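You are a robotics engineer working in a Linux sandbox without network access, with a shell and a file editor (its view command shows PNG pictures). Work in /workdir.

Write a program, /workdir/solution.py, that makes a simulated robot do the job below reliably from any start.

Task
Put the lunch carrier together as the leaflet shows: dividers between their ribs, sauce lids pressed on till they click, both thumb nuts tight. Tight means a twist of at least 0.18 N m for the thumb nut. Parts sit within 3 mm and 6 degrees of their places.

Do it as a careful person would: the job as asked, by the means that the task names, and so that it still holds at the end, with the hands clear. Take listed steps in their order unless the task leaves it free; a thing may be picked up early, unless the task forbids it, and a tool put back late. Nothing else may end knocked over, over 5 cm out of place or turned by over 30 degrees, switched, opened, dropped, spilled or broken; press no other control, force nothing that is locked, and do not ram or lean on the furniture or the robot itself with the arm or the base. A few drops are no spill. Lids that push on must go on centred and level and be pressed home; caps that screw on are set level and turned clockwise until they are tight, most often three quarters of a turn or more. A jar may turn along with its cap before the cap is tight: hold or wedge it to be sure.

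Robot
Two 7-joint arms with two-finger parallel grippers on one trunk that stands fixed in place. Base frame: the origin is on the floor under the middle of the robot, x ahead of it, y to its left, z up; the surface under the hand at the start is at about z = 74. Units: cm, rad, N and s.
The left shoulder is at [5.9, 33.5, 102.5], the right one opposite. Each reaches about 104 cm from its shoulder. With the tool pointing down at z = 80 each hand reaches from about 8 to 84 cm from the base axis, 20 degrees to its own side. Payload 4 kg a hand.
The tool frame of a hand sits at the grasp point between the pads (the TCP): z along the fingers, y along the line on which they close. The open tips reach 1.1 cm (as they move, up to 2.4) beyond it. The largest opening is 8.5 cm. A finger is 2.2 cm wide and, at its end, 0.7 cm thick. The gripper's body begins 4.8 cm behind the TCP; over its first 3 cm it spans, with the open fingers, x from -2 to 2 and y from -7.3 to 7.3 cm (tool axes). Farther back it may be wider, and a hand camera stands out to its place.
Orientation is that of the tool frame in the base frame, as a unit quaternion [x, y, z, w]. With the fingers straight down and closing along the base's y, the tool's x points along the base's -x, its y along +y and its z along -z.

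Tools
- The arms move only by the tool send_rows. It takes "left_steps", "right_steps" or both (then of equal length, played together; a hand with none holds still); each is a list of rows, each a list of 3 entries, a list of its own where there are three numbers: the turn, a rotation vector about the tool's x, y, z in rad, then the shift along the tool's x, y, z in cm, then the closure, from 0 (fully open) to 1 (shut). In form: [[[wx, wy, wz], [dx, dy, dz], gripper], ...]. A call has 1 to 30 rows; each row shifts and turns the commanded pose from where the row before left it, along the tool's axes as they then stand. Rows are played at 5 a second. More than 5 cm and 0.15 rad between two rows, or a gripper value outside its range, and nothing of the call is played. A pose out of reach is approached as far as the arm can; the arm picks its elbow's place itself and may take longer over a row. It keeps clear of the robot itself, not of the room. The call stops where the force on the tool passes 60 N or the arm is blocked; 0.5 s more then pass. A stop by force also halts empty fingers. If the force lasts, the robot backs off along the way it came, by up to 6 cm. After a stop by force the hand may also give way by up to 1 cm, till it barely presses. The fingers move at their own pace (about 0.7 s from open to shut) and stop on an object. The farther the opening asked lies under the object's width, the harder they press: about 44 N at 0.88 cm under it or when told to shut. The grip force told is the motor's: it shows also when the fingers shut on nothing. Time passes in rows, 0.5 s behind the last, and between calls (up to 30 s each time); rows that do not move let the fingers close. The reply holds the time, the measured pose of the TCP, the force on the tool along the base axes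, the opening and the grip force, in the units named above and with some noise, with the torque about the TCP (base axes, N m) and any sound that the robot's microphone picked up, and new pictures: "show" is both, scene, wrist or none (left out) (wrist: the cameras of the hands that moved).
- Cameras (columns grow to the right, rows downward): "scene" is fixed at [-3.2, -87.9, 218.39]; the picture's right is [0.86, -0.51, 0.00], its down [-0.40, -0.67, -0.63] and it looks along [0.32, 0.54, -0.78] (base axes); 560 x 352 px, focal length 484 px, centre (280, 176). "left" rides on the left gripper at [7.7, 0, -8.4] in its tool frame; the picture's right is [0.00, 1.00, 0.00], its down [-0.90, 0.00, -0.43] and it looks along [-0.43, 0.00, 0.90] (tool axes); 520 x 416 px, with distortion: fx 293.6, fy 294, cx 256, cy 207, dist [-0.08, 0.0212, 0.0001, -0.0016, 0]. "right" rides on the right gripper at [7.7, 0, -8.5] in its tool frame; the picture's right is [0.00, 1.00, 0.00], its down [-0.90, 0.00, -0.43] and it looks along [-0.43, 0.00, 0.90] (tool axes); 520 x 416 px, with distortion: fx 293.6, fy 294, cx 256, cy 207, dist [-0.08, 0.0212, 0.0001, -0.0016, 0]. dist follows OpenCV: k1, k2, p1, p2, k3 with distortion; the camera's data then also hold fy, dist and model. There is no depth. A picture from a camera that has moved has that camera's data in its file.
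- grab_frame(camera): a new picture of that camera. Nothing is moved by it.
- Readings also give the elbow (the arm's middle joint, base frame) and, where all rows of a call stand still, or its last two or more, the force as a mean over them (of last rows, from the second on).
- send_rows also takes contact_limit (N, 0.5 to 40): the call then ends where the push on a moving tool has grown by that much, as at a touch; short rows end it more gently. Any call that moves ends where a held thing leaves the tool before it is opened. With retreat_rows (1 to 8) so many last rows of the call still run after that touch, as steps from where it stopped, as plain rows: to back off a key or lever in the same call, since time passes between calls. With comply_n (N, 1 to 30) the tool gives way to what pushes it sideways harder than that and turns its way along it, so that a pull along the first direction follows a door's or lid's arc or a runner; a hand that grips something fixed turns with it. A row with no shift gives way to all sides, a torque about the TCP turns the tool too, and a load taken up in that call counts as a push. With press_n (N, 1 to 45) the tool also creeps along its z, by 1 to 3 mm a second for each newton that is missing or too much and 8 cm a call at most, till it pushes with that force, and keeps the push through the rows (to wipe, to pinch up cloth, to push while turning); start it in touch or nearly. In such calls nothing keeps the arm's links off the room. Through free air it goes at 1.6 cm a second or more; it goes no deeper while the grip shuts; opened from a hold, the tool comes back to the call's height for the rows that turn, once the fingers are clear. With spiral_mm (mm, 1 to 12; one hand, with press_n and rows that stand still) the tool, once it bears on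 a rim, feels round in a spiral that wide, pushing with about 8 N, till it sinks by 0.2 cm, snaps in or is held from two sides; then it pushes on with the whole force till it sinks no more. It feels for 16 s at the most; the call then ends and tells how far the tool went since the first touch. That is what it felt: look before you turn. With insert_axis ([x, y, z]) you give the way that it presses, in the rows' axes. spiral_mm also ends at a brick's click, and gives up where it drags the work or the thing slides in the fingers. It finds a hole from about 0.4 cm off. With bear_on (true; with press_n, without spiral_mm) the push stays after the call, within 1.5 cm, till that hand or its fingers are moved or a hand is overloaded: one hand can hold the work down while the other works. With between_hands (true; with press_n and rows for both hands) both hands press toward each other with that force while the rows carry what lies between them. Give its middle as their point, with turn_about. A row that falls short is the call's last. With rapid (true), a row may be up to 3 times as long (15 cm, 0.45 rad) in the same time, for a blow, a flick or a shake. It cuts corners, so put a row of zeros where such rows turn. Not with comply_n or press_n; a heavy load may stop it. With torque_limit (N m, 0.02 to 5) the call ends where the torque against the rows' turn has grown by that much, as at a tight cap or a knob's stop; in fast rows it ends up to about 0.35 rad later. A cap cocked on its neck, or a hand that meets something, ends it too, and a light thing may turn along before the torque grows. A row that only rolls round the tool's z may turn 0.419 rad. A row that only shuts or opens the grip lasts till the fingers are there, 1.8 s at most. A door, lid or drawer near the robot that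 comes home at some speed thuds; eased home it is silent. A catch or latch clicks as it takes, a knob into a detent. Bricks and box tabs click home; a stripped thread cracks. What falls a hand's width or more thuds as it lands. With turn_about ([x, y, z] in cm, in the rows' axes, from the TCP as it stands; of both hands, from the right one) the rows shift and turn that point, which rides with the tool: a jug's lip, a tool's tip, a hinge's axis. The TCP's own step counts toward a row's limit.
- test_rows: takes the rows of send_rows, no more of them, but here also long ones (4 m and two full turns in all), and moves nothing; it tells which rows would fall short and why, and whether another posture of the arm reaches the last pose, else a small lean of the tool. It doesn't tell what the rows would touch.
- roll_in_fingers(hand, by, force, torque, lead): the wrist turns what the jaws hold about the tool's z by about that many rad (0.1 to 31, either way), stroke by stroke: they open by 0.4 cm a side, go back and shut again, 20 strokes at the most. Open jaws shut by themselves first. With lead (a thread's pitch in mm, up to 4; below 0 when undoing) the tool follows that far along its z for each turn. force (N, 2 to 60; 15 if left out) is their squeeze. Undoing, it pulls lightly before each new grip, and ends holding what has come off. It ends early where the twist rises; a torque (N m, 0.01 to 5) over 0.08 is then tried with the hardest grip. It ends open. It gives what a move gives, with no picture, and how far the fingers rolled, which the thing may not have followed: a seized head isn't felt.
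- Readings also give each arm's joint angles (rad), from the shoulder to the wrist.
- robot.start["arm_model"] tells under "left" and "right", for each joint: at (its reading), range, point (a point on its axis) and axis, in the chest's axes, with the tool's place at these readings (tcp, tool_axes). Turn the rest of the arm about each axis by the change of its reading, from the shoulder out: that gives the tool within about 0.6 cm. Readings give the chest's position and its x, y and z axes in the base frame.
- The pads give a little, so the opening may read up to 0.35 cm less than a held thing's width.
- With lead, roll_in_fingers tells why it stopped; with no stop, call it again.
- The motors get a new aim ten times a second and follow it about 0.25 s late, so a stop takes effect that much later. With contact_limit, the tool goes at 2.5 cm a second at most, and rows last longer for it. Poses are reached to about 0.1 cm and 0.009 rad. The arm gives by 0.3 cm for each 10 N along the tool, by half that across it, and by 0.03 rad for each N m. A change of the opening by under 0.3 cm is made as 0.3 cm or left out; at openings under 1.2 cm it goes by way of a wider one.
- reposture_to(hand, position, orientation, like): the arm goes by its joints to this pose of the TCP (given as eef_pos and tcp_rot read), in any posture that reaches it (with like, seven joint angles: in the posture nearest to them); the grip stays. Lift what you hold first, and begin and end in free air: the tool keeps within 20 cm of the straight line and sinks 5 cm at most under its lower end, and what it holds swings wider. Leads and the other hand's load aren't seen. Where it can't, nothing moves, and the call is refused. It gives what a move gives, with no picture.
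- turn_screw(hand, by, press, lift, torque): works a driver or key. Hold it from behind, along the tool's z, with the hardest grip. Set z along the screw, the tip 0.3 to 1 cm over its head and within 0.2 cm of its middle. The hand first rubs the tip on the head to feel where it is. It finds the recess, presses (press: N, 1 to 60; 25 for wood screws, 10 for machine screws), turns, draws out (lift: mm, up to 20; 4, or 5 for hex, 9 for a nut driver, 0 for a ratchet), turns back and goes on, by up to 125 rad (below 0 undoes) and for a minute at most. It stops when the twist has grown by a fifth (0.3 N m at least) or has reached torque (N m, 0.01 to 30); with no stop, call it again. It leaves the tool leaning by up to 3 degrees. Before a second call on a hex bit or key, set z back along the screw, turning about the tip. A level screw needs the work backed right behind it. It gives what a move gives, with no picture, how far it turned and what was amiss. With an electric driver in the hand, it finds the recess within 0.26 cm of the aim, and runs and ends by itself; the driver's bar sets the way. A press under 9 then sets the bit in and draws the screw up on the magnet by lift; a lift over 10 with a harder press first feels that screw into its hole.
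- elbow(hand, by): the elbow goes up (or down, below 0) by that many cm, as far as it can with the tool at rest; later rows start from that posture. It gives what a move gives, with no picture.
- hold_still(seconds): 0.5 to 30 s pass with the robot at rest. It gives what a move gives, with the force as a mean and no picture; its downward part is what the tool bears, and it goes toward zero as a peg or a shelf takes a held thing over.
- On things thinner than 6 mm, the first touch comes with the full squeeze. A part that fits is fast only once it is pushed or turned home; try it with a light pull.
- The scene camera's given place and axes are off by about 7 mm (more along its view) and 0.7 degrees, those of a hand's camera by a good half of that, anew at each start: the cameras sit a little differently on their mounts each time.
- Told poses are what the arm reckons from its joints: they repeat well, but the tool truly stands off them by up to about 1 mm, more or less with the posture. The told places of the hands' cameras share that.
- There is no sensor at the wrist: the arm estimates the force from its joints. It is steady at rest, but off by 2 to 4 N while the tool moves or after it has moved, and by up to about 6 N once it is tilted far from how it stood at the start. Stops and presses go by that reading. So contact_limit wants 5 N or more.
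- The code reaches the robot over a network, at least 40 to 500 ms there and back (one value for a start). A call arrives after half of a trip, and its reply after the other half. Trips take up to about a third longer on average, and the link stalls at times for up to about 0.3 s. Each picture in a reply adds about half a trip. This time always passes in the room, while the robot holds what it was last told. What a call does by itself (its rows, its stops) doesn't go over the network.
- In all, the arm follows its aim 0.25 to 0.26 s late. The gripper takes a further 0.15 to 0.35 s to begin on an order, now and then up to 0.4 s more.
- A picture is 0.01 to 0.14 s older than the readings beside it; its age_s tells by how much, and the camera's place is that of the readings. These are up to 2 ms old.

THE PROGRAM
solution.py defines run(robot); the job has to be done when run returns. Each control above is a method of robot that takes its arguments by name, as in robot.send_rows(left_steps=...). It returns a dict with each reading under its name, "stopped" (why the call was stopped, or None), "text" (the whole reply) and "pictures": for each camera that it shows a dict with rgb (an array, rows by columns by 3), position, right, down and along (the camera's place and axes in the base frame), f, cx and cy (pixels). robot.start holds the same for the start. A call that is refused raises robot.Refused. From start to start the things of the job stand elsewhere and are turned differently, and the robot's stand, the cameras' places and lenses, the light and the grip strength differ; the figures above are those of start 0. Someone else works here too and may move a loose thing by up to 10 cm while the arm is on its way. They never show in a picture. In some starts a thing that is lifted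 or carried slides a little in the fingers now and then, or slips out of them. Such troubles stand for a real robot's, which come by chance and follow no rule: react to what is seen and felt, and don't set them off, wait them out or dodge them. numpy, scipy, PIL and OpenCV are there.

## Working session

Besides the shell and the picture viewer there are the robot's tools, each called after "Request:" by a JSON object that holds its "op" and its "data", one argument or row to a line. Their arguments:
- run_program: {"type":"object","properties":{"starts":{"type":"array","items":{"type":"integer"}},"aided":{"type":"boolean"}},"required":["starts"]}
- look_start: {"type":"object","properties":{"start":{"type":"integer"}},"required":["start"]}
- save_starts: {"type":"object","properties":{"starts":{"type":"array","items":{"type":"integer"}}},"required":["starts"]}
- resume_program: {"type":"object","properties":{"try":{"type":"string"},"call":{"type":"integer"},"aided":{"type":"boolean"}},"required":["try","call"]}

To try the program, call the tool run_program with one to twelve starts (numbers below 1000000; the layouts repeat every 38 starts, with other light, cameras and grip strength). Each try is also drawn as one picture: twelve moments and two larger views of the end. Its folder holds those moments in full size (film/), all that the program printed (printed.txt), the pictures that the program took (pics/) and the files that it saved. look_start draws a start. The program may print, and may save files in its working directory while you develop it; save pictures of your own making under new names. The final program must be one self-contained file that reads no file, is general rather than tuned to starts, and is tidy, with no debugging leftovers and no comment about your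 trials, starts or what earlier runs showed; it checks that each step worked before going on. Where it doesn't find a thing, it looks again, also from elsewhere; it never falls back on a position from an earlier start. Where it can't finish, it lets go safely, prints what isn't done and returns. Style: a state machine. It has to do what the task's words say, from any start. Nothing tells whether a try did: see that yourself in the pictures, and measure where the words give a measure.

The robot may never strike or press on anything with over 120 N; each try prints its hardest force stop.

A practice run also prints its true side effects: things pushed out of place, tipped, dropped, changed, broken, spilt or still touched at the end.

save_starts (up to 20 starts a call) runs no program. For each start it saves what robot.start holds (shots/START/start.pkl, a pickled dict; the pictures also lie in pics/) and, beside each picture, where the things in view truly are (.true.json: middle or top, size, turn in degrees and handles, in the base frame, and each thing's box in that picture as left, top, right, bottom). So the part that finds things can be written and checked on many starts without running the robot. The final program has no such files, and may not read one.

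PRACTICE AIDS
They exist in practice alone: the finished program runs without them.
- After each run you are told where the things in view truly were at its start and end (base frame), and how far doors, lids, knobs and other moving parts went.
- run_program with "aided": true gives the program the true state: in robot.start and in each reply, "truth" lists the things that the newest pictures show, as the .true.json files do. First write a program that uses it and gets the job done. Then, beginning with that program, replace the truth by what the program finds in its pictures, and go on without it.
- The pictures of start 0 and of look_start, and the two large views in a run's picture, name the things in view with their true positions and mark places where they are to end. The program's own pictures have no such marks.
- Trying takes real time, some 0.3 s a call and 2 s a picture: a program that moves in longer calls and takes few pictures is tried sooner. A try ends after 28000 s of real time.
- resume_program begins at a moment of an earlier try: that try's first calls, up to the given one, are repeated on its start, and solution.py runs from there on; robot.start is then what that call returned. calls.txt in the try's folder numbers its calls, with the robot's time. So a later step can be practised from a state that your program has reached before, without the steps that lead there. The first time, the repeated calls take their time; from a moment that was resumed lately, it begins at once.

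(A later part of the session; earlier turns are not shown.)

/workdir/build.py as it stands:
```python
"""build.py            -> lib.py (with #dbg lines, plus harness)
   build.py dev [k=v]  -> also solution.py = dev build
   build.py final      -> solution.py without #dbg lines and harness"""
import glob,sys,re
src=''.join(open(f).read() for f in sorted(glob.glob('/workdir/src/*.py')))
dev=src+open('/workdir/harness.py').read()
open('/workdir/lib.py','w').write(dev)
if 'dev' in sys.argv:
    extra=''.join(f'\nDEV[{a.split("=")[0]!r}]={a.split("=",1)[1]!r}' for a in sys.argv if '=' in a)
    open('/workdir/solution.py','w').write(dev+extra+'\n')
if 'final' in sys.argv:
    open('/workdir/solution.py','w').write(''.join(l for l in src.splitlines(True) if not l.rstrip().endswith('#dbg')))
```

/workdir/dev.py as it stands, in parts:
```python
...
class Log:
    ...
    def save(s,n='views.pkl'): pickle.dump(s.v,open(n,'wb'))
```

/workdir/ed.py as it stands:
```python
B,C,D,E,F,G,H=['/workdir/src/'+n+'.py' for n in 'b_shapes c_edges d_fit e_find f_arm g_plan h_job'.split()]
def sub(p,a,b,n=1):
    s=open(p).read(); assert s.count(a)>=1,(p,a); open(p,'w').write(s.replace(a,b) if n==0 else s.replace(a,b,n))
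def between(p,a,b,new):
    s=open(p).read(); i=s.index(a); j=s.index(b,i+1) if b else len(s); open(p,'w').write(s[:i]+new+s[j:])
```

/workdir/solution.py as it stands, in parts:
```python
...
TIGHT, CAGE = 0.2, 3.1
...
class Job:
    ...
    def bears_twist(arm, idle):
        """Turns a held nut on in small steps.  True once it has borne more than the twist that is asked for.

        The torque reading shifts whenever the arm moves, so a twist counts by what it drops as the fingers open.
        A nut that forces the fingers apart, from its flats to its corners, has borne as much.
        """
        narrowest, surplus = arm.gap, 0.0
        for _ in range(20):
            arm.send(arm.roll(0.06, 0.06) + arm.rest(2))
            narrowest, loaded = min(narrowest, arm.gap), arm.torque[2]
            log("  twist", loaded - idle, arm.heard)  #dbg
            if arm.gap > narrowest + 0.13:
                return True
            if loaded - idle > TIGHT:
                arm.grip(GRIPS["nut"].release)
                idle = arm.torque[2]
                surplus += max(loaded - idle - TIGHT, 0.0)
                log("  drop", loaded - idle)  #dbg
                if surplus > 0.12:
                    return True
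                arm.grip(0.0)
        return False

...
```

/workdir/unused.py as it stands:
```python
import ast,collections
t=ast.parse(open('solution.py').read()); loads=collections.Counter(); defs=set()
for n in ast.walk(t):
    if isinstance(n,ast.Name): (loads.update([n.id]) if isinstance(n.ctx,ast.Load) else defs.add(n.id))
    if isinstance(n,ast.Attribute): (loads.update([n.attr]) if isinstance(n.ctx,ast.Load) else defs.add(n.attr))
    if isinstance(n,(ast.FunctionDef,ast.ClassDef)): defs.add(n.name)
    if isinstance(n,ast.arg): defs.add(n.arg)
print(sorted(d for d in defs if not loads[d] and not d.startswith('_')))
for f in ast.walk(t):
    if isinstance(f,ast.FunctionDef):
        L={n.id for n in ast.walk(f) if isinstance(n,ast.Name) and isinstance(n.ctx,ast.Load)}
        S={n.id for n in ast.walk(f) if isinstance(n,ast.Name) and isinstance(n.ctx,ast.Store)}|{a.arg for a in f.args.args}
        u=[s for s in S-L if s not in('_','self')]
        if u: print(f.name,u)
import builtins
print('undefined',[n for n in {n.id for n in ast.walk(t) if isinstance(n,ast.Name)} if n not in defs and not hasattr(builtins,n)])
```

```bash
cd /workdir && python - <<'E'
from PIL import Image, ImageDraw
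import glob
S=[200,201,202,203,204,205,206,207,208,209,211]
W=Image.new('RGB',(4*390,3*312))
for i,s in enumerate(S):
    f=sorted(glob.glob(f'runs/034_start{s}/film/11_*'))[0]
    im=Image.open(f); 
    if i==0: print(im.size)
    w,h=im.size
    c=im.crop((int(w*.41),int(h*.33),int(w*.66),int(h*.66))).resize((390,312),Image.LANCZOS)
    ImageDraw.Draw(c).text((4,4),str(s),fill='yellow')
    W.paste(c,((i%4)*390,(i//4)*312))
W.save('/tmp/m.png')
E
```

```text
(640, 400)
```

View /tmp/m.png

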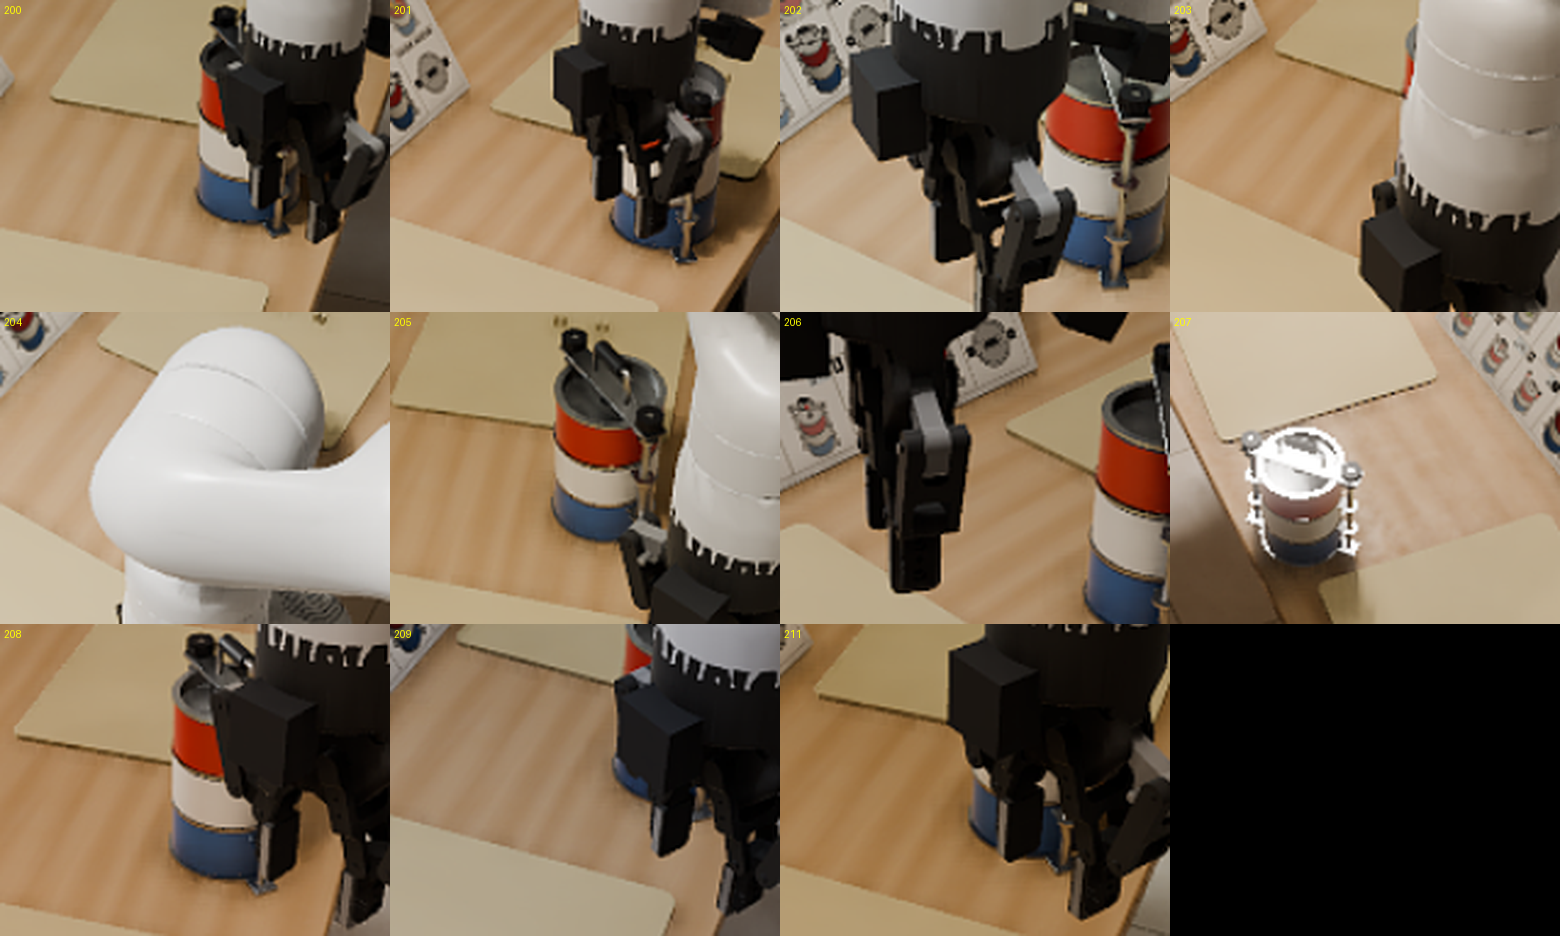

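```bash
cd /workdir && export OMP_NUM_THREADS=1 && python - <<'E'
from ed import *
sub(H,'''            if arm.gap > narrowest + 0.13:
                return True
            if loaded - idle > TIGHT:
''','''            forced = arm.gap > narrowest + 0.13
            if forced or loaded - idle > TIGHT:
''')
sub(H,'''                if surplus > 0.12:
                    return True
''','''                if forced or surplus > 0.12:
                    print(f"The {arm.name} nut bears a twist of {loaded - idle:.2f} N m.")
                    return True
''')
E
python build.py final && python unused.py; python -m pyflakes solution.py 2>/dev/null | head; awk 'length>120' solution.py | wc -l; grep -n "dbg\|truth\|log(\|show(" solution.py | head; python -c "import solution; print('ok')"; cp -r src src_036; cp solution.py solution_036.py; diff solution_034.py solution.py; grep -B8 -A14 "SETBACK" runs/035_start14/log.txt | grep -v CHECKPOINT | cut -c1-150
python - <<'E'
from PIL import Image, ImageDraw
import glob
S=[200,201,202,203,204,205,206,207,208,209,211]
W=Image.new('RGB',(4*390,3*312))
for i,s in enumerate(S):
    f=sorted(glob.glob(f'runs/034_start{s}/pics/*.png'))[-2]
    c=Image.open(f).resize((390,312),Image.LANCZOS)
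    ImageDraw.Draw(c).text((4,4),str(s)+f[-14:],fill='yellow')
    W.paste(c,((i%4)*390,(i//4)*312))
W.save('/tmp/m.png')
E
```

```text
['layer']
__init__ ['layer']
undefined ['Rotation', 'math', 'np', 'setback', 'cv2', 'itertools']
0
ok
836c836,837
<         self.colour, self.built, self.lost, self.fallen, self.pressed = None, False, False, False, False
---
>         self.colour, self.built, self.lost, self.fallen = None, False, False, False
>         self.presses, self.clicked = 0, False
1336a1338,1339
> # A sauce lid that lies askew on a cup leaves the fingers little room in the pot.
> HEMMED_GRIP = Grip(4.15, 4.9, 4.7, [(x, 0, 0.3, 0) for x in (0.3, -0.3, 0.7, -0.7)], squeeze=3.6, over_floor=True)
1343a1347,1348
>     if part.kind == "cap" and part.T[2, 3] > TABLE + 2:
>         return HEMMED_GRIP
1712,1713c1717,1721
<         home = part.pressed or part.kind != "cap"
<         return home and np.linalg.norm(offset) < 0.4 and max(tilt_of(error), turned) < 6 * DEG
---
>         return np.linalg.norm(offset) < 0.4 and max(tilt_of(error), turned) < 6 * DEG
> 
>     def is_home(self, part, seat):
>         """True if the part sits.  A sauce lid must also have clicked, or have been set and pressed once more."""
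>         return self.sits(part, seat) and (part.kind != "cap" or part.clicked or part.presses > 1)
1729c1737
<                     if self.sits(part, seat):
---
>                     if self.is_home(part, seat):
1756,1758c1764,1765
<             if arm.gap > narrowest + 0.13:
<                 return True
<             if loaded - idle > TIGHT:
---
>             forced = arm.gap > narrowest + 0.13
>             if forced or loaded - idle > TIGHT:
1762c1769,1770
<                 if surplus > 0.12:
---
>                 if forced or surplus > 0.12:
>                     print(f"The {arm.name} nut bears a twist of {loaded - idle:.2f} N m.")
1894c1902
<         task.gripped, arm.heard = task.held, ""
---
>         task.gripped, arm.heard, part.clicked = task.held, "", False
2099c2107,2108
<             if "snap" in arm.heard:
---
>             part.clicked = "snap" in arm.heard
>             if part.clicked:
2104c2113
<         part.T, part.pressed = self.task.seats[0].goal, True
---
>         part.T, part.presses = self.task.seats[0].goal, part.presses + 1
2128c2137
<         if self.sits(part, seat):
---
>         if self.is_home(part, seat):
2173a2183,2184
>                 if part.kind == "cap" and not part.presses and self.task.arm and self.sits(part, self.task.seats[0]):
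>                     return self.come_back
2177a2189,2200
> 
>     def come_back(self):
>         """Brings the hand back over a sauce lid that has dropped onto its cup and only needs pressing."""
>         task = self.task
>         arm = task.arm
>         end = best_end(arm, self.scene.obstacles(task.part), "cap", task.seats, task.grasp, 0.0, arm.tool, least=-0.1)
>         if end is None:
>             return self.choose
>         _, seat, turn = end
>         arm.grip(task.grip.release)
>         self.travel(arm, arm.drawn_in(lifted(seat.goal @ turn, 5.5) @ task.grasp))
>         return self.press
[37]   last look [ 0.03 -0.04  0.01] 0.51 75
[39]   at grasp [ 0.08  0.03 -0.05] gap 0.59 30.8
[41]      sup 0.45 0.47 48 47
[41]   held yellow cup [-0.12 -0.04 -0.02] [ 0.12 -0.33 -0.  ] 0.59
[41] STATE carry yellow cup
[42]    STOP send_rows stopped in row 5 (left hand): the held thing left the tool; the commanded pose is now the measured one
[42] SETBACK it slipped out of the fingers
[42] STATE recover yellow cup
[44] STATE search yellow cup
[50]     candidates cup ['0.66 57.48,32.57,74.69 yaw -3.0 tilt 1.7']
[50]     candidates cup ['0.66 57.48,32.57,74.69 yaw -3.0 tilt 1.7']
[50]     candidates cup ['0.66 57.48,32.57,74.69 yaw -3.0 tilt 1.7', '0.49 74.58,39.73,75.61 yaw 7.4 tilt 60.7']
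[50]   located yellow cup 57.48,32.57,74.69 yaw -3.0 tilt 1.7 0.66
[50] STATE choose yellow cup
[50] ==  yellow cup left 4.18 -0.42,1.57,3.28 yaw 15.0 tilt 0.0 to 74.06,43.13,75.03 yaw 132.2 tilt 0.0
[50] STATE fetch yellow cup
[53]   refit yellow cup 57.51,32.50,74.94 yaw -2.9 tilt 1.2 moved [ 0.03 -0.06  0.25] sup 0.56 88 [0.04 0.05 0.13]
```

View /tmp/m.png

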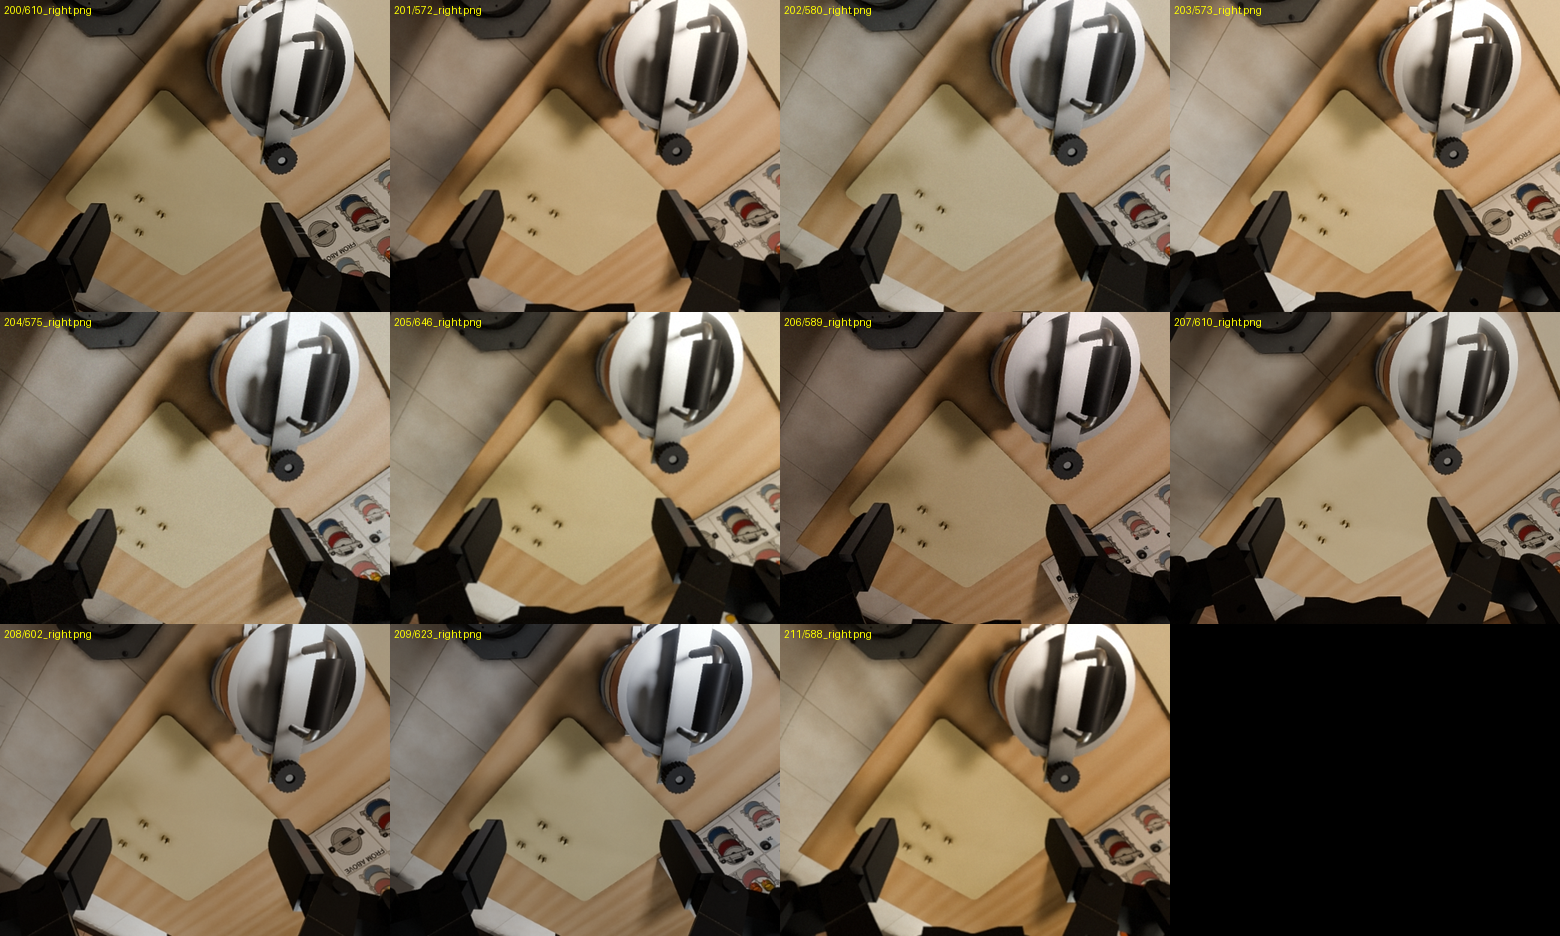

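Request:
{"op": "run_program", "data": {
  "starts": [210,212,213,214,215,216,217,218,219,220,221,222],
  "aided": false
}}

```text
start 210: the program ran to its end; ended at 1895 s after 780 calls; force stops 0; side effects: none; picture: runs/036_start210/film.png
truly, at the start (base frame, cm): lunch carrier frame middle [71.1, 9.0, 83.8], turned -58.0 degrees; blue enamel pot middle [70.2, 29.9, 77.5], turned -46.0 degrees; steel pot lid middle [72.7, -10.5, 75.6], turned -90.0 degrees; pot divider middle [62.2, -25.0, 76.5], turned -90.0 degrees; white enamel pot middle [49.9, 49.5, 77.5], turned -124.0 degrees; steel pot lid middle [73.1, -23.4, 75.6], turned 101.0 degrees; pot divider middle [56.7, -25.0, 76.5], turned -90.0 degrees; red enamel pot middle [70.5, 44.6, 77.5], turned -46.0 degrees; steel pot lid middle [58.9, -10.5, 75.6], turned -90.0 degrees; yellow sauce cup middle [56.9, 36.7, 76.1], turned -3.0 degrees; orange sauce cup middle [52.4, 5.1, 75.3], turned 35.0 degrees; handle bar middle [62.0, -35.4, 76.4], turned -2.0 degrees; yellow sauce lid middle [49.9, 26.5, 75.4], turned 179.0 degrees; thumb nut middle [49.7, -24.5, 75.6], turned 180.0 degrees; orange sauce lid middle [50.0, 33.7, 75.4], turned 179.0 degrees; thumb nut middle [49.7, -30.3, 75.6], turned 180.0 degrees
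truly, at the end (base frame, cm): lunch carrier frame middle [51.9, 7.9, 83.8], turned -47.0 degrees; blue enamel pot middle [51.9, 8.0, 77.2], turned -47.0 degrees; steel pot lid middle [51.9, 8.0, 90.9], turned -107.0 degrees; white enamel pot middle [51.9, 8.0, 83.0], turned -47.0 degrees; steel pot lid middle [52.0, 8.0, 85.2], turned 129.0 degrees; red enamel pot middle [51.9, 8.0, 88.7], turned -47.0 degrees; steel pot lid middle [51.9, 7.9, 79.4], turned -92.0 degrees; yellow sauce cup middle [53.6, 6.3, 87.7], turned 105.0 degrees; orange sauce cup middle [50.2, 9.8, 87.7], turned -18.0 degrees; handle bar middle [52.0, 7.9, 94.1], turned -47.0 degrees; yellow sauce lid middle [53.6, 6.3, 89.1], turned -111.0 degrees; thumb nut middle [47.4, 12.8, 92.9], turned -152.0 degrees; orange sauce lid middle [50.2, 9.8, 89.2], turned -100.0 degrees; thumb nut middle [56.4, 3.1, 92.9], turned 6.0 degrees; enamel pot board middle [62.0, 37.5, 74.4], turned -91.0 degrees
Setback with the frame: it slipped out of the fingers
Setback with the yellow cup: it does not go in
Setback with the yellow cup: it does not go in
Setback with the yellow cup: it does not go in
Setback with the yellow cup: it does not go in
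The right nut bears a twist of 0.54 N m.
The left nut bears a twist of 0.49 N m.
The right nut bears a twist of 0.51 N m.
The lunch carrier is put together.

start 212: the program ran to its end; ended at 1473 s after 687 calls; force stops 0; side effects: none; picture: runs/036_start212/film.png
truly, at the start (base frame, cm): lunch carrier frame middle [70.5, 4.1, 83.8], turned -2.0 degrees; blue enamel pot middle [70.4, 19.3, 77.5], turned -9.0 degrees; steel pot lid middle [72.5, -17.3, 75.6], turned -94.0 degrees; pot divider middle [61.2, -31.1, 76.5], turned -94.0 degrees; white enamel pot middle [51.8, 48.6, 77.3], turned -75.0 degrees; steel pot lid middle [71.6, -31.7, 75.6], turned -94.0 degrees; pot divider middle [55.7, -30.8, 76.5], turned -94.0 degrees; red enamel pot middle [77.3, 37.7, 77.5], turned -84.0 degrees; steel pot lid middle [58.7, -16.4, 75.6], turned -94.0 degrees; yellow sauce cup middle [57.0, 27.2, 76.1], turned -92.0 degrees; orange sauce cup middle [55.5, 19.2, 76.1], turned 118.0 degrees; handle bar middle [48.7, -17.3, 77.2], turned -94.0 degrees; yellow sauce lid middle [47.5, 19.7, 75.4], turned -46.0 degrees; thumb nut middle [48.7, -29.8, 75.6], turned 176.0 degrees; orange sauce lid middle [49.5, 27.4, 75.4], turned 178.0 degrees; thumb nut middle [48.4, -35.6, 75.6], turned 176.0 degrees
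truly, at the end (base frame, cm): lunch carrier frame middle [53.7, 3.2, 83.8], turned -49.0 degrees; blue enamel pot middle [53.7, 3.2, 77.2], turned -49.0 degrees; steel pot lid middle [53.8, 3.2, 90.9], turned -110.0 degrees; white enamel pot middle [53.7, 3.2, 83.0], turned -49.0 degrees; steel pot lid middle [53.7, 3.3, 85.2], turned -60.0 degrees; red enamel pot middle [53.7, 3.2, 88.7], turned -49.0 degrees; steel pot lid middle [53.7, 3.3, 79.4], turned -95.0 degrees; yellow sauce cup middle [55.3, 1.4, 87.7], turned -46.0 degrees; orange sauce cup middle [52.2, 5.0, 87.7], turned 40.0 degrees; handle bar middle [53.7, 3.3, 94.1], turned -49.0 degrees; yellow sauce lid middle [55.4, 1.4, 89.2], turned 13.0 degrees; orange sauce lid middle [52.2, 5.0, 89.2], turned -102.0 degrees; thumb nut middle [49.4, 8.2, 92.9], turned -160.0 degrees; enamel pot board middle [61.6, 31.0, 74.4], turned -92.0 degrees; pot lid board middle [62.1, -24.1, 75.1], turned -94.0 degrees
Setback with the orange cup: it has been moved
Setback with the nut: the carrier has moved
Setback with the nut: the carrier has moved
The right nut bears a twist of 0.49 N m.
The left nut bears a twist of 0.44 N m.
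The right nut bears a twist of 0.53 N m.
The lunch carrier is put together.

start 213: the program ran to its end; ended at 1658 s after 764 calls; force stops 0; side effects: none; picture: runs/036_start213/film.png
truly, at the start (base frame, cm): lunch carrier frame middle [71.7, 4.4, 83.8], turned -125.0 degrees; blue enamel pot middle [70.5, 24.9, 77.5], turned -48.0 degrees; steel pot lid middle [74.6, -15.7, 75.6], turned -86.0 degrees; pot divider middle [65.3, -31.0, 76.5], turned -86.0 degrees; white enamel pot middle [48.4, 44.7, 77.5], turned 101.0 degrees; steel pot lid middle [75.7, -30.2, 75.6], turned -86.0 degrees; pot divider middle [59.8, -31.4, 76.5], turned -86.0 degrees; red enamel pot middle [71.2, 39.6, 77.5], turned -48.0 degrees; steel pot lid middle [60.9, -16.8, 75.6], turned -86.0 degrees; yellow sauce cup middle [57.9, 29.0, 76.1], turned -93.0 degrees; orange sauce cup middle [52.5, 5.0, 75.3], turned -173.0 degrees; handle bar middle [51.0, -19.1, 77.2], turned -86.0 degrees; yellow sauce lid middle [50.1, 22.1, 75.4], turned 177.0 degrees; thumb nut middle [52.8, -31.5, 75.6], turned -176.0 degrees; orange sauce lid middle [50.6, 28.3, 75.4], turned 169.0 degrees; thumb nut middle [53.2, -37.2, 75.6], turned -176.0 degrees
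truly, at the end (base frame, cm): lunch carrier frame middle [56.3, 2.4, 83.8], turned 149.0 degrees; blue enamel pot middle [56.2, 2.5, 77.3], turned -31.0 degrees; steel pot lid middle [56.4, 2.3, 90.9], turned -56.0 degrees; white enamel pot middle [56.2, 2.5, 83.0], turned 149.0 degrees; steel pot lid middle [56.2, 2.6, 85.2], turned -45.0 degrees; red enamel pot middle [56.3, 2.4, 88.8], turned -31.0 degrees; steel pot lid middle [56.2, 2.5, 79.4], turned -74.0 degrees; yellow sauce cup middle [58.4, 1.2, 87.7], turned -64.0 degrees; orange sauce cup middle [54.2, 3.7, 87.7], turned -130.0 degrees; handle bar middle [56.3, 2.4, 94.1], turned -30.0 degrees; yellow sauce lid middle [58.4, 1.2, 89.1], turned -162.0 degrees; thumb nut middle [50.6, 5.8, 93.0], turned 53.0 degrees; orange sauce lid middle [54.2, 3.7, 89.1], turned -94.0 degrees; thumb nut middle [61.9, -1.0, 92.9], turned 56.0 degrees; enamel pot board middle [62.8, 32.2, 74.4], turned -92.0 degrees
Setback with the lid: it slipped out of the fingers
Setback with the yellow cap: it slipped out of the fingers
The right nut bears a twist of 0.33 N m.
The left nut bears a twist of 0.42 N m.
Setback with the carrier: the fingers did not close on the nut
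Setback with the carrier: the carrier has moved
The right nut bears a twist of 0.35 N m.
The lunch carrier is put together.

start 214: the program ran to its end; ended at 1412 s after 609 calls; force stops 0; side effects: none; picture: runs/036_start214/film.png
truly, at the start (base frame, cm): lunch carrier frame middle [68.0, 9.0, 83.8], turned -101.0 degrees; blue enamel pot middle [71.0, 29.5, 77.5], turned -45.0 degrees; steel pot lid middle [76.1, -11.7, 75.6], turned -92.0 degrees; pot divider middle [65.1, -25.8, 76.5], turned -92.0 degrees; white enamel pot middle [52.1, 43.4, 77.5], turned 5.0 degrees; steel pot lid middle [75.6, -26.2, 75.6], turned -92.0 degrees; pot divider middle [59.6, -25.7, 76.5], turned -92.0 degrees; red enamel pot middle [71.0, 44.2, 77.5], turned -45.0 degrees; steel pot lid middle [62.3, -11.2, 75.6], turned -92.0 degrees; yellow sauce cup middle [58.2, 33.0, 76.1], turned -90.0 degrees; orange sauce cup middle [52.4, 9.4, 75.3], turned -32.0 degrees; handle bar middle [52.3, -12.4, 77.2], turned -92.0 degrees; yellow sauce lid middle [50.7, 25.8, 75.4], turned 180.0 degrees; thumb nut middle [52.7, -24.9, 75.6], turned 178.0 degrees; orange sauce lid middle [50.7, 33.0, 75.4], turned 180.0 degrees; thumb nut middle [52.5, -30.7, 75.6], turned 178.0 degrees
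truly, at the end (base frame, cm): lunch carrier frame middle [52.9, 7.2, 83.8], turned -48.0 degrees; blue enamel pot middle [52.9, 7.1, 77.2], turned -47.0 degrees; steel pot lid middle [52.9, 7.2, 90.9], turned -76.0 degrees; white enamel pot middle [53.0, 7.2, 83.0], turned -48.0 degrees; steel pot lid middle [53.0, 7.2, 85.2], turned -62.0 degrees; red enamel pot middle [52.9, 7.2, 88.7], turned -47.0 degrees; steel pot lid middle [53.0, 7.1, 79.4], turned -91.0 degrees; yellow sauce cup middle [54.5, 5.3, 87.7], turned -48.0 degrees; orange sauce cup middle [51.3, 8.9, 87.7], turned -108.0 degrees; handle bar middle [53.0, 7.1, 94.1], turned -48.0 degrees; yellow sauce lid middle [54.5, 5.3, 89.1], turned -120.0 degrees; thumb nut middle [48.5, 12.0, 92.9], turned -158.0 degrees; orange sauce lid middle [51.3, 9.0, 89.2], turned -92.0 degrees; enamel pot board middle [62.7, 37.0, 74.4], turned -90.0 degrees
The right nut bears a twist of 0.47 N m.
The left nut bears a twist of 0.42 N m.
The right nut bears a twist of 0.46 N m.
The lunch carrier is put together.

start 215: the program ran to its end; ended at 1341 s after 616 calls; force stops 0; side effects: none; picture: runs/036_start215/film.png
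truly, at the start (base frame, cm): lunch carrier frame middle [74.9, -0.9, 83.8], turned -14.0 degrees; blue enamel pot middle [76.0, 19.5, 77.5], turned -45.0 degrees; steel pot lid middle [77.7, -20.5, 75.6], turned -90.0 degrees; pot divider middle [67.2, -35.0, 76.5], turned -90.0 degrees; white enamel pot middle [54.9, 40.4, 77.5], turned -121.0 degrees; steel pot lid middle [77.7, -35.0, 75.6], turned -90.0 degrees; pot divider middle [61.7, -35.0, 76.5], turned -90.0 degrees; red enamel pot middle [76.0, 34.2, 77.5], turned -45.0 degrees; steel pot lid middle [63.9, -20.5, 75.6], turned -90.0 degrees; yellow sauce cup middle [63.2, 23.0, 76.1], turned -90.0 degrees; orange sauce cup middle [57.7, 3.7, 75.3], turned 38.0 degrees; handle bar middle [51.8, -21.5, 77.2], turned 85.0 degrees; yellow sauce lid middle [55.7, 15.8, 75.4], turned 180.0 degrees; thumb nut middle [54.7, -34.5, 75.6], turned 180.0 degrees; orange sauce lid middle [55.7, 23.0, 75.4], turned 180.0 degrees; thumb nut middle [54.7, -40.3, 75.6], turned 180.0 degrees
truly, at the end (base frame, cm): lunch carrier frame middle [57.8, 0.2, 83.8], turned -47.0 degrees; blue enamel pot middle [57.9, 0.2, 77.2], turned -47.0 degrees; steel pot lid middle [57.8, 0.2, 90.9], turned -74.0 degrees; white enamel pot middle [57.8, 0.2, 83.0], turned -47.0 degrees; steel pot lid middle [57.8, 0.2, 85.2], turned -65.0 degrees; red enamel pot middle [57.8, 0.2, 88.7], turned -47.0 degrees; steel pot lid middle [57.9, 0.2, 79.4], turned -92.0 degrees; yellow sauce cup middle [59.6, -1.7, 87.7], turned -46.0 degrees; orange sauce cup middle [56.2, 2.0, 87.7], turned 70.0 degrees; handle bar middle [57.8, 0.2, 94.1], turned 132.0 degrees; yellow sauce lid middle [59.6, -1.7, 89.1], turned -107.0 degrees; thumb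 nut middle [53.4, 5.0, 92.9], turned -149.0 degrees; orange sauce lid middle [56.2, 1.9, 89.1], turned -89.0 degrees; thumb nut middle [62.3, -4.7, 92.9], turned 18.0 degrees
The right nut bears a twist of 0.46 N m.
The left nut bears a twist of 0.44 N m.
The right nut bears a twist of 0.49 N m.
The lunch carrier is put together.

start 216: the program ran to its end; ended at 1024 s after 409 calls; force stops 0; side effects: none; picture: runs/036_start216/film.png
truly, at the start (base frame, cm): lunch carrier frame middle [60.9, 7.7, 83.8], turned -156.0 degrees; blue enamel pot middle [70.9, 26.2, 77.5], turned 179.0 degrees; steel pot lid middle [72.3, -12.6, 75.6], turned -93.0 degrees; pot divider middle [61.0, -26.4, 76.5], turned -93.0 degrees; white enamel pot middle [52.6, 43.0, 77.5], turned -46.0 degrees; steel pot lid middle [72.2, -26.6, 75.6], turned 151.0 degrees; pot divider middle [55.5, -26.1, 76.5], turned -93.0 degrees; red enamel pot middle [78.9, 44.2, 77.4], turned -15.0 degrees; steel pot lid middle [58.5, -11.8, 75.6], turned -93.0 degrees; yellow sauce cup middle [56.2, 31.7, 76.1], turned -91.0 degrees; orange sauce cup middle [56.0, 24.5, 76.1], turned -91.0 degrees; handle bar middle [48.5, -12.7, 77.2], turned -93.0 degrees; yellow sauce lid middle [47.5, 23.7, 75.4], turned 3.0 degrees; thumb nut middle [48.5, -25.2, 75.6], turned 177.0 degrees; orange sauce lid middle [48.7, 31.9, 75.4], turned 179.0 degrees; thumb nut middle [48.2, -31.0, 75.6], turned 177.0 degrees
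truly, at the end (base frame, cm): lunch carrier frame middle [53.0, 6.9, 83.8], turned 136.0 degrees; blue enamel pot middle [53.0, 6.8, 77.2], turned 136.0 degrees; steel pot lid middle [72.3, -12.6, 75.6], turned -93.0 degrees; white enamel pot middle [53.0, 6.9, 83.0], turned -45.0 degrees; steel pot lid middle [53.1, 6.9, 85.2], turned -179.0 degrees; red enamel pot middle [53.1, 6.9, 88.7], turned -44.0 degrees; steel pot lid middle [53.0, 6.9, 79.4], turned -81.0 degrees; yellow sauce cup middle [54.8, 5.3, 87.7], turned -76.0 degrees; orange sauce cup middle [58.5, 11.7, 75.6], turned 114.0 degrees; handle bar middle [48.4, -12.7, 77.2], turned -93.0 degrees; yellow sauce lid middle [47.5, 23.7, 75.4], turned 3.0 degrees; thumb nut middle [48.5, -25.2, 75.6], turned 177.0 degrees; orange sauce lid middle [48.7, 31.9, 75.4], turned 179.0 degrees; thumb nut middle [48.2, -31.0, 75.6], turned 177.0 degrees; enamel pot board middle [60.8, 35.6, 74.4], turned -91.0 degrees
Setback with the divider: it slipped out of the fingers
Setback with the orange cup: it slipped out of the fingers
Setback with the orange cup: the fingers met something
Setback with the orange cup: there is no way to take it to its place
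Setback with the orange cup: there is no way to take it to its place
Setback with the orange cup: there is no way to take it to its place
Setback with the orange cup: the fingers met something
Setback with the orange cup: there is no way to take it to its place
Setback with the orange cup: there is no way to take it to its place
Setback with the orange cup: there is no way to take it to its place
Setback with the orange cup: there is no way to take it to its place
Setback with the orange cup: there is no way to take it to its place
Setback with the orange cup: there is no way to take it to its place
Not done: orange cup, yellow cap, orange cap, lid, bar, nut, nut, tightening the nuts

start 217: the program ran to its end; ended at 1460 s after 604 calls; force stops 0; side effects: none; picture: runs/036_start217/film.png
truly, at the start (base frame, cm): lunch carrier frame middle [64.3, -0.5, 83.8], turned 3.0 degrees; blue enamel pot middle [70.3, 19.6, 77.5], turned -47.0 degrees; steel pot lid middle [74.0, -22.4, 75.6], turned -90.0 degrees; pot divider middle [63.4, -36.8, 76.5], turned -90.0 degrees; white enamel pot middle [50.2, 41.8, 77.5], turned 90.0 degrees; steel pot lid middle [73.9, -36.9, 75.6], turned -90.0 degrees; pot divider middle [57.9, -36.8, 76.5], turned -90.0 degrees; red enamel pot middle [70.9, 34.3, 77.5], turned -47.0 degrees; steel pot lid middle [60.2, -22.3, 75.6], turned -90.0 degrees; yellow sauce cup middle [57.7, 23.6, 76.1], turned -92.0 degrees; orange sauce cup middle [56.4, 16.0, 76.1], turned -141.0 degrees; handle bar middle [50.2, -23.8, 77.2], turned -90.0 degrees; yellow sauce lid middle [49.9, 16.6, 75.4], turned 178.0 degrees; thumb nut middle [50.9, -36.3, 75.6], turned 180.0 degrees; orange sauce lid middle [50.2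, 23.8, 75.4], turned 178.0 degrees; thumb nut middle [50.9, -42.1, 75.6], turned 180.0 degrees
truly, at the end (base frame, cm): lunch carrier frame middle [53.8, -3.0, 83.8], turned -51.0 degrees; blue enamel pot middle [53.8, -3.0, 77.2], turned -51.0 degrees; steel pot lid middle [53.9, -3.0, 90.9], turned -79.0 degrees; white enamel pot middle [53.8, -2.9, 83.0], turned 129.0 degrees; steel pot lid middle [53.8, -2.9, 85.2], turned -66.0 degrees; red enamel pot middle [53.8, -3.0, 88.7], turned -51.0 degrees; steel pot lid middle [53.9, -3.0, 79.4], turned -96.0 degrees; yellow sauce cup middle [55.3, -4.9, 87.7], turned -85.0 degrees; orange sauce cup middle [52.3, -1.1, 87.7], turned -130.0 degrees; handle bar middle [53.8, -3.0, 94.1], turned -51.0 degrees; yellow sauce lid middle [55.3, -4.9, 89.1], turned -126.0 degrees; thumb nut middle [49.7, 2.1, 92.9], turned -160.0 degrees; orange sauce lid middle [52.3, -1.1, 89.1], turned -101.0 degrees; thumb nut middle [58.0, -8.1, 92.9], turned 33.0 degrees; pot lid board middle [63.9, -29.8, 75.1], turned -90.0 degrees; enamel pot board middle [62.3, 27.4, 74.4], turned -92.0 degrees
The right nut bears a twist of 0.42 N m.
The left nut bears a twist of 0.61 N m.
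The right nut bears a twist of 0.53 N m.
The lunch carrier is put together.

start 218: the program ran to its end; ended at 1511 s after 725 calls; force stops 0; side effects: none; picture: runs/036_start218/film.png
truly, at the start (base frame, cm): lunch carrier frame middle [60.8, 8.7, 83.8], turned 45.0 degrees; blue enamel pot middle [71.0, 29.5, 77.5], turned -45.0 degrees; steel pot lid middle [72.7, -10.5, 75.6], turned -90.0 degrees; pot divider middle [62.2, -25.0, 76.5], turned -90.0 degrees; white enamel pot middle [53.2, 47.5, 77.5], turned -78.0 degrees; steel pot lid middle [72.7, -25.0, 75.6], turned -90.0 degrees; pot divider middle [56.7, -25.0, 76.5], turned -90.0 degrees; red enamel pot middle [71.0, 44.2, 77.5], turned -45.0 degrees; steel pot lid middle [58.3, -12.0, 75.6], turned -11.0 degrees; yellow sauce cup middle [58.2, 33.0, 76.1], turned -90.0 degrees; orange sauce cup middle [58.2, 25.8, 76.1], turned -90.0 degrees; handle bar middle [48.9, -12.0, 77.2], turned -90.0 degrees; yellow sauce lid middle [50.7, 25.8, 75.4], turned 180.0 degrees; thumb nut middle [49.7, -24.5, 75.6], turned 180.0 degrees; orange sauce lid middle [50.7, 33.0, 75.4], turned 180.0 degrees; thumb nut middle [51.6, -32.1, 75.6], turned -2.0 degrees
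truly, at the end (base frame, cm): lunch carrier frame middle [52.1, 7.9, 83.8], turned 131.0 degrees; blue enamel pot middle [52.1, 8.0, 77.2], turned -49.0 degrees; steel pot lid middle [52.2, 7.9, 90.9], turned -106.0 degrees; white enamel pot middle [52.0, 8.0, 83.0], turned -49.0 degrees; steel pot lid middle [52.1, 8.1, 85.2], turned -63.0 degrees; red enamel pot middle [52.1, 7.9, 88.7], turned -49.0 degrees; steel pot lid middle [52.1, 8.1, 79.4], turned -2.0 degrees; yellow sauce cup middle [53.7, 6.1, 87.7], turned -79.0 degrees; orange sauce cup middle [50.5, 9.8, 87.7], turned -164.0 degrees; handle bar middle [52.1, 7.9, 94.1], turned -49.0 degrees; yellow sauce lid middle [53.8, 6.1, 89.1], turned -124.0 degrees; thumb nut middle [56.4, 2.9, 92.9], turned 43.0 degrees; orange sauce lid middle [50.6, 9.8, 89.2], turned -89.0 degrees; thumb nut middle [47.8, 12.9, 93.0], turned 142.0 degrees; enamel pot board middle [62.7, 37.0, 74.4], turned -90.0 degrees
Setback with the nut: it slipped out of the fingers
Setback with the nut: it slipped out of the fingers
The right nut bears a twist of 0.28 N m.
The left nut bears a twist of 0.38 N m.
The right nut bears a twist of 0.54 N m.
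The lunch carrier is put together.

start 219: the program ran to its end; ended at 1599 s after 704 calls; force stops 0; side effects: none; picture: runs/036_start219/film.png
truly, at the start (base frame, cm): lunch carrier frame middle [70.9, 14.2, 83.8], turned -111.0 degrees; blue enamel pot middle [76.0, 34.5, 77.5], turned -45.0 degrees; steel pot lid middle [81.4, -6.8, 75.6], turned -89.0 degrees; pot divider middle [71.1, -21.5, 76.5], turned -89.0 degrees; white enamel pot middle [58.1, 51.4, 77.5], turned -108.0 degrees; steel pot lid middle [81.6, -21.3, 75.6], turned -89.0 degrees; pot divider middle [65.6, -21.6, 76.5], turned -89.0 degrees; red enamel pot middle [76.0, 49.2, 77.5], turned -45.0 degrees; steel pot lid middle [67.6, -7.1, 75.6], turned -89.0 degrees; yellow sauce cup middle [63.2, 38.0, 76.1], turned -90.0 degrees; orange sauce cup middle [57.4, 9.2, 75.3], turned 74.0 degrees; handle bar middle [57.6, -8.7, 77.2], turned -89.0 degrees; yellow sauce lid middle [55.7, 30.8, 75.4], turned 180.0 degrees; thumb nut middle [60.4, -21.2, 75.6], turned -32.0 degrees; orange sauce lid middle [55.7, 38.0, 75.4], turned 180.0 degrees; thumb nut middle [58.7, -27.0, 75.6], turned -179.0 degrees
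truly, at the end (base frame, cm): lunch carrier frame middle [56.7, 8.8, 83.8], turned -48.0 degrees; blue enamel pot middle [56.7, 8.8, 77.2], turned -48.0 degrees; steel pot lid middle [56.7, 8.9, 90.9], turned -90.0 degrees; white enamel pot middle [56.7, 8.9, 83.0], turned -47.0 degrees; steel pot lid middle [56.7, 8.9, 85.2], turned -106.0 degrees; red enamel pot middle [56.7, 8.8, 88.7], turned -47.0 degrees; steel pot lid middle [56.7, 8.8, 79.4], turned -80.0 degrees; yellow sauce cup middle [58.4, 7.0, 87.7], turned -45.0 degrees; orange sauce cup middle [55.1, 10.5, 87.7], turned 71.0 degrees; handle bar middle [56.7, 8.8, 94.1], turned -48.0 degrees; yellow sauce lid middle [58.4, 7.0, 89.1], turned -122.0 degrees; thumb nut middle [52.2, 13.7, 92.9], turned -27.0 degrees; orange sauce lid middle [55.1, 10.5, 89.2], turned -102.0 degrees; thumb nut middle [61.2, 3.9, 92.9], turned 40.0 degrees; enamel pot board middle [67.7, 42.0, 74.4], turned -90.0 degrees
Setback with the divider: it slipped out of the fingers
Setback with the red pot: it has been moved
Setback with the nut: it slipped out of the fingers
The right nut bears a twist of 0.51 N m.
The left nut bears a twist of 0.67 N m.
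The right nut bears a twist of 0.23 N m.
The lunch carrier is put together.

start 220: the program ran to its end; ended at 1361 s after 652 calls; force stops 0; side effects: none; picture: runs/036_start220/film.png
truly, at the start (base frame, cm): lunch carrier frame middle [62.4, 7.9, 83.8], turned -81.0 degrees; blue enamel pot middle [71.0, 30.1, 77.5], turned -45.0 degrees; steel pot lid middle [73.8, -10.1, 75.6], turned -144.0 degrees; pot divider middle [62.2, -25.0, 76.5], turned -90.0 degrees; white enamel pot middle [53.2, 52.3, 77.5], turned -84.0 degrees; steel pot lid middle [72.7, -25.0, 75.6], turned -90.0 degrees; pot divider middle [56.7, -25.0, 76.5], turned -90.0 degrees; red enamel pot middle [71.0, 44.8, 77.5], turned -45.0 degrees; steel pot lid middle [58.9, -10.5, 75.6], turned -90.0 degrees; yellow sauce cup middle [54.3, 39.6, 76.1], turned -62.0 degrees; orange sauce cup middle [51.0, 12.3, 75.3], turned 147.0 degrees; handle bar middle [48.9, -12.0, 77.2], turned -90.0 degrees; yellow sauce lid middle [50.7, 26.4, 75.4], turned 180.0 degrees; thumb nut middle [49.7, -24.5, 75.6], turned 180.0 degrees; orange sauce lid middle [50.7, 33.6, 75.4], turned 180.0 degrees; thumb nut middle [49.7, -30.3, 75.6], turned 180.0 degrees
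truly, at the end (base frame, cm): lunch carrier frame middle [51.9, 7.9, 83.8], turned -47.0 degrees; blue enamel pot middle [51.9, 8.0, 77.2], turned -47.0 degrees; steel pot lid middle [51.9, 7.9, 90.9], turned -159.0 degrees; white enamel pot middle [51.8, 7.9, 83.0], turned -47.0 degrees; steel pot lid middle [51.9, 7.9, 85.2], turned -59.0 degrees; red enamel pot middle [51.9, 7.9, 88.7], turned -47.0 degrees; steel pot lid middle [52.0, 8.0, 79.4], turned -92.0 degrees; yellow sauce cup middle [53.5, 6.2, 87.7], turned -46.0 degrees; orange sauce cup middle [50.2, 9.7, 87.7], turned 161.0 degrees; handle bar middle [51.9, 7.9, 94.1], turned -47.0 degrees; yellow sauce lid middle [53.5, 6.1, 89.1], turned -119.0 degrees; thumb nut middle [47.4, 12.7, 92.9], turned -155.0 degrees; orange sauce lid middle [50.2, 9.7, 89.2], turned -93.0 degrees; thumb nut middle [56.4, 3.1, 92.9], turned 51.0 degrees; enamel pot board middle [62.7, 37.6, 74.4], turned -90.0 degrees
The right nut bears a twist of 0.40 N m.
The left nut bears a twist of 0.63 N m.
The right nut bears a twist of 0.59 N m.
The lunch carrier is put together.

start 221: the program ran to its end; ended at 1506 s after 672 calls; force stops 0; side effects: none; picture: runs/036_start221/film.png
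truly, at the start (base frame, cm): lunch carrier frame middle [61.6, 2.4, 83.8], turned -10.0 degrees; blue enamel pot middle [71.0, 24.5, 77.5], turned -45.0 degrees; steel pot lid middle [74.7, -14.4, 75.6], turned -125.0 degrees; pot divider middle [64.1, -31.0, 76.5], turned -85.0 degrees; white enamel pot middle [47.5, 44.7, 77.5], turned -59.0 degrees; steel pot lid middle [74.6, -30.2, 75.6], turned -85.0 degrees; pot divider middle [58.6, -31.4, 76.5], turned -85.0 degrees; red enamel pot middle [71.0, 39.2, 77.5], turned -45.0 degrees; steel pot lid middle [59.7, -16.8, 75.6], turned -85.0 degrees; yellow sauce cup middle [58.2, 28.0, 76.1], turned -90.0 degrees; orange sauce cup middle [58.2, 20.8, 76.1], turned -90.0 degrees; handle bar middle [49.8, -19.1, 77.2], turned -85.0 degrees; yellow sauce lid middle [50.7, 20.8, 75.4], turned 180.0 degrees; thumb nut middle [51.6, -31.5, 75.6], turned -175.0 degrees; orange sauce lid middle [50.7, 28.0, 75.4], turned 180.0 degrees; thumb nut middle [52.1, -37.3, 75.6], turned -175.0 degrees
truly, at the end (base frame, cm): lunch carrier frame middle [53.9, 2.3, 83.8], turned -48.0 degrees; blue enamel pot middle [53.9, 2.3, 77.2], turned -48.0 degrees; steel pot lid middle [54.0, 2.3, 90.9], turned -126.0 degrees; white enamel pot middle [53.9, 2.3, 83.0], turned -48.0 degrees; steel pot lid middle [54.0, 2.3, 85.2], turned -56.0 degrees; red enamel pot middle [53.9, 2.3, 88.7], turned -48.0 degrees; steel pot lid middle [53.9, 2.2, 79.4], turned -92.0 degrees; yellow sauce cup middle [55.5, 0.6, 87.7], turned -79.0 degrees; orange sauce cup middle [52.3, 4.2, 87.7], turned -76.0 degrees; handle bar middle [54.0, 2.3, 94.1], turned -49.0 degrees; yellow sauce lid middle [55.5, 0.6, 89.1], turned -125.0 degrees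; thumb nut middle [58.3, -2.7, 92.9], turned 30.0 degrees; orange sauce lid middle [52.3, 4.2, 89.1], turned -95.0 degrees; thumb nut middle [49.5, 7.2, 92.9], turned -154.0 degrees; enamel pot board middle [62.7, 32.0, 74.4], turned -90.0 degrees
The right nut bears a twist of 0.49 N m.
The left nut bears a twist of 0.50 N m.
The right nut bears a twist of 0.48 N m.
The lunch carrier is put together.

start 222: the program ran to its end; ended at 1494 s after 640 calls; force stops 0; side effects: none; picture: runs/036_start222/film.png
truly, at the start (base frame, cm): lunch carrier frame middle [67.0, 8.4, 83.8], turned 29.0 degrees; blue enamel pot middle [71.0, 29.5, 77.5], turned -45.0 degrees; steel pot lid middle [75.1, -9.9, 75.6], turned -29.0 degrees; pot divider middle [62.8, -25.6, 76.5], turned -92.0 degrees; white enamel pot middle [53.9, 48.5, 77.5], turned 84.0 degrees; steel pot lid middle [73.3, -25.9, 75.6], turned -92.0 degrees; pot divider middle [57.3, -25.5, 76.5], turned -92.0 degrees; red enamel pot middle [71.0, 44.2, 77.5], turned -45.0 degrees; steel pot lid middle [59.9, -11.0, 75.6], turned -92.0 degrees; yellow sauce cup middle [58.2, 33.0, 76.1], turned -90.0 degrees; orange sauce cup middle [58.2, 25.8, 76.1], turned -90.0 degrees; handle bar middle [49.9, -12.2, 77.2], turned -92.0 degrees; yellow sauce lid middle [50.7, 25.8, 75.4], turned 180.0 degrees; thumb nut middle [50.3, -24.8, 75.6], turned 178.0 degrees; orange sauce lid middle [50.7, 33.0, 75.4], turned 180.0 degrees; thumb nut middle [50.2, -30.6, 75.6], turned 178.0 degrees
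truly, at the end (base frame, cm): lunch carrier frame middle [52.1, 7.9, 83.8], turned -48.0 degrees; blue enamel pot middle [52.2, 8.0, 77.2], turned -48.0 degrees; steel pot lid middle [52.2, 7.9, 90.9], turned -14.0 degrees; white enamel pot middle [52.1, 8.0, 83.0], turned 132.0 degrees; steel pot lid middle [52.1, 8.0, 85.2], turned -64.0 degrees; red enamel pot middle [52.2, 8.0, 88.7], turned -48.0 degrees; steel pot lid middle [52.1, 8.0, 79.4], turned -95.0 degrees; yellow sauce cup middle [53.8, 6.2, 87.7], turned -60.0 degrees; orange sauce cup middle [50.5, 9.8, 87.7], turned -82.0 degrees; handle bar middle [52.2, 7.9, 94.1], turned -48.0 degrees; yellow sauce lid middle [53.8, 6.2, 89.2], turned -124.0 degrees; thumb nut middle [56.5, 3.0, 92.9], turned 5.0 degrees; orange sauce lid middle [50.5, 9.8, 89.2], turned -99.0 degrees; enamel pot board middle [62.7, 37.0, 74.4], turned -90.0 degrees
The right nut bears a twist of 0.47 N m.
The left nut bears a twist of 0.46 N m.
The right nut bears a twist of 0.35 N m.
The lunch carrier is put together.
```

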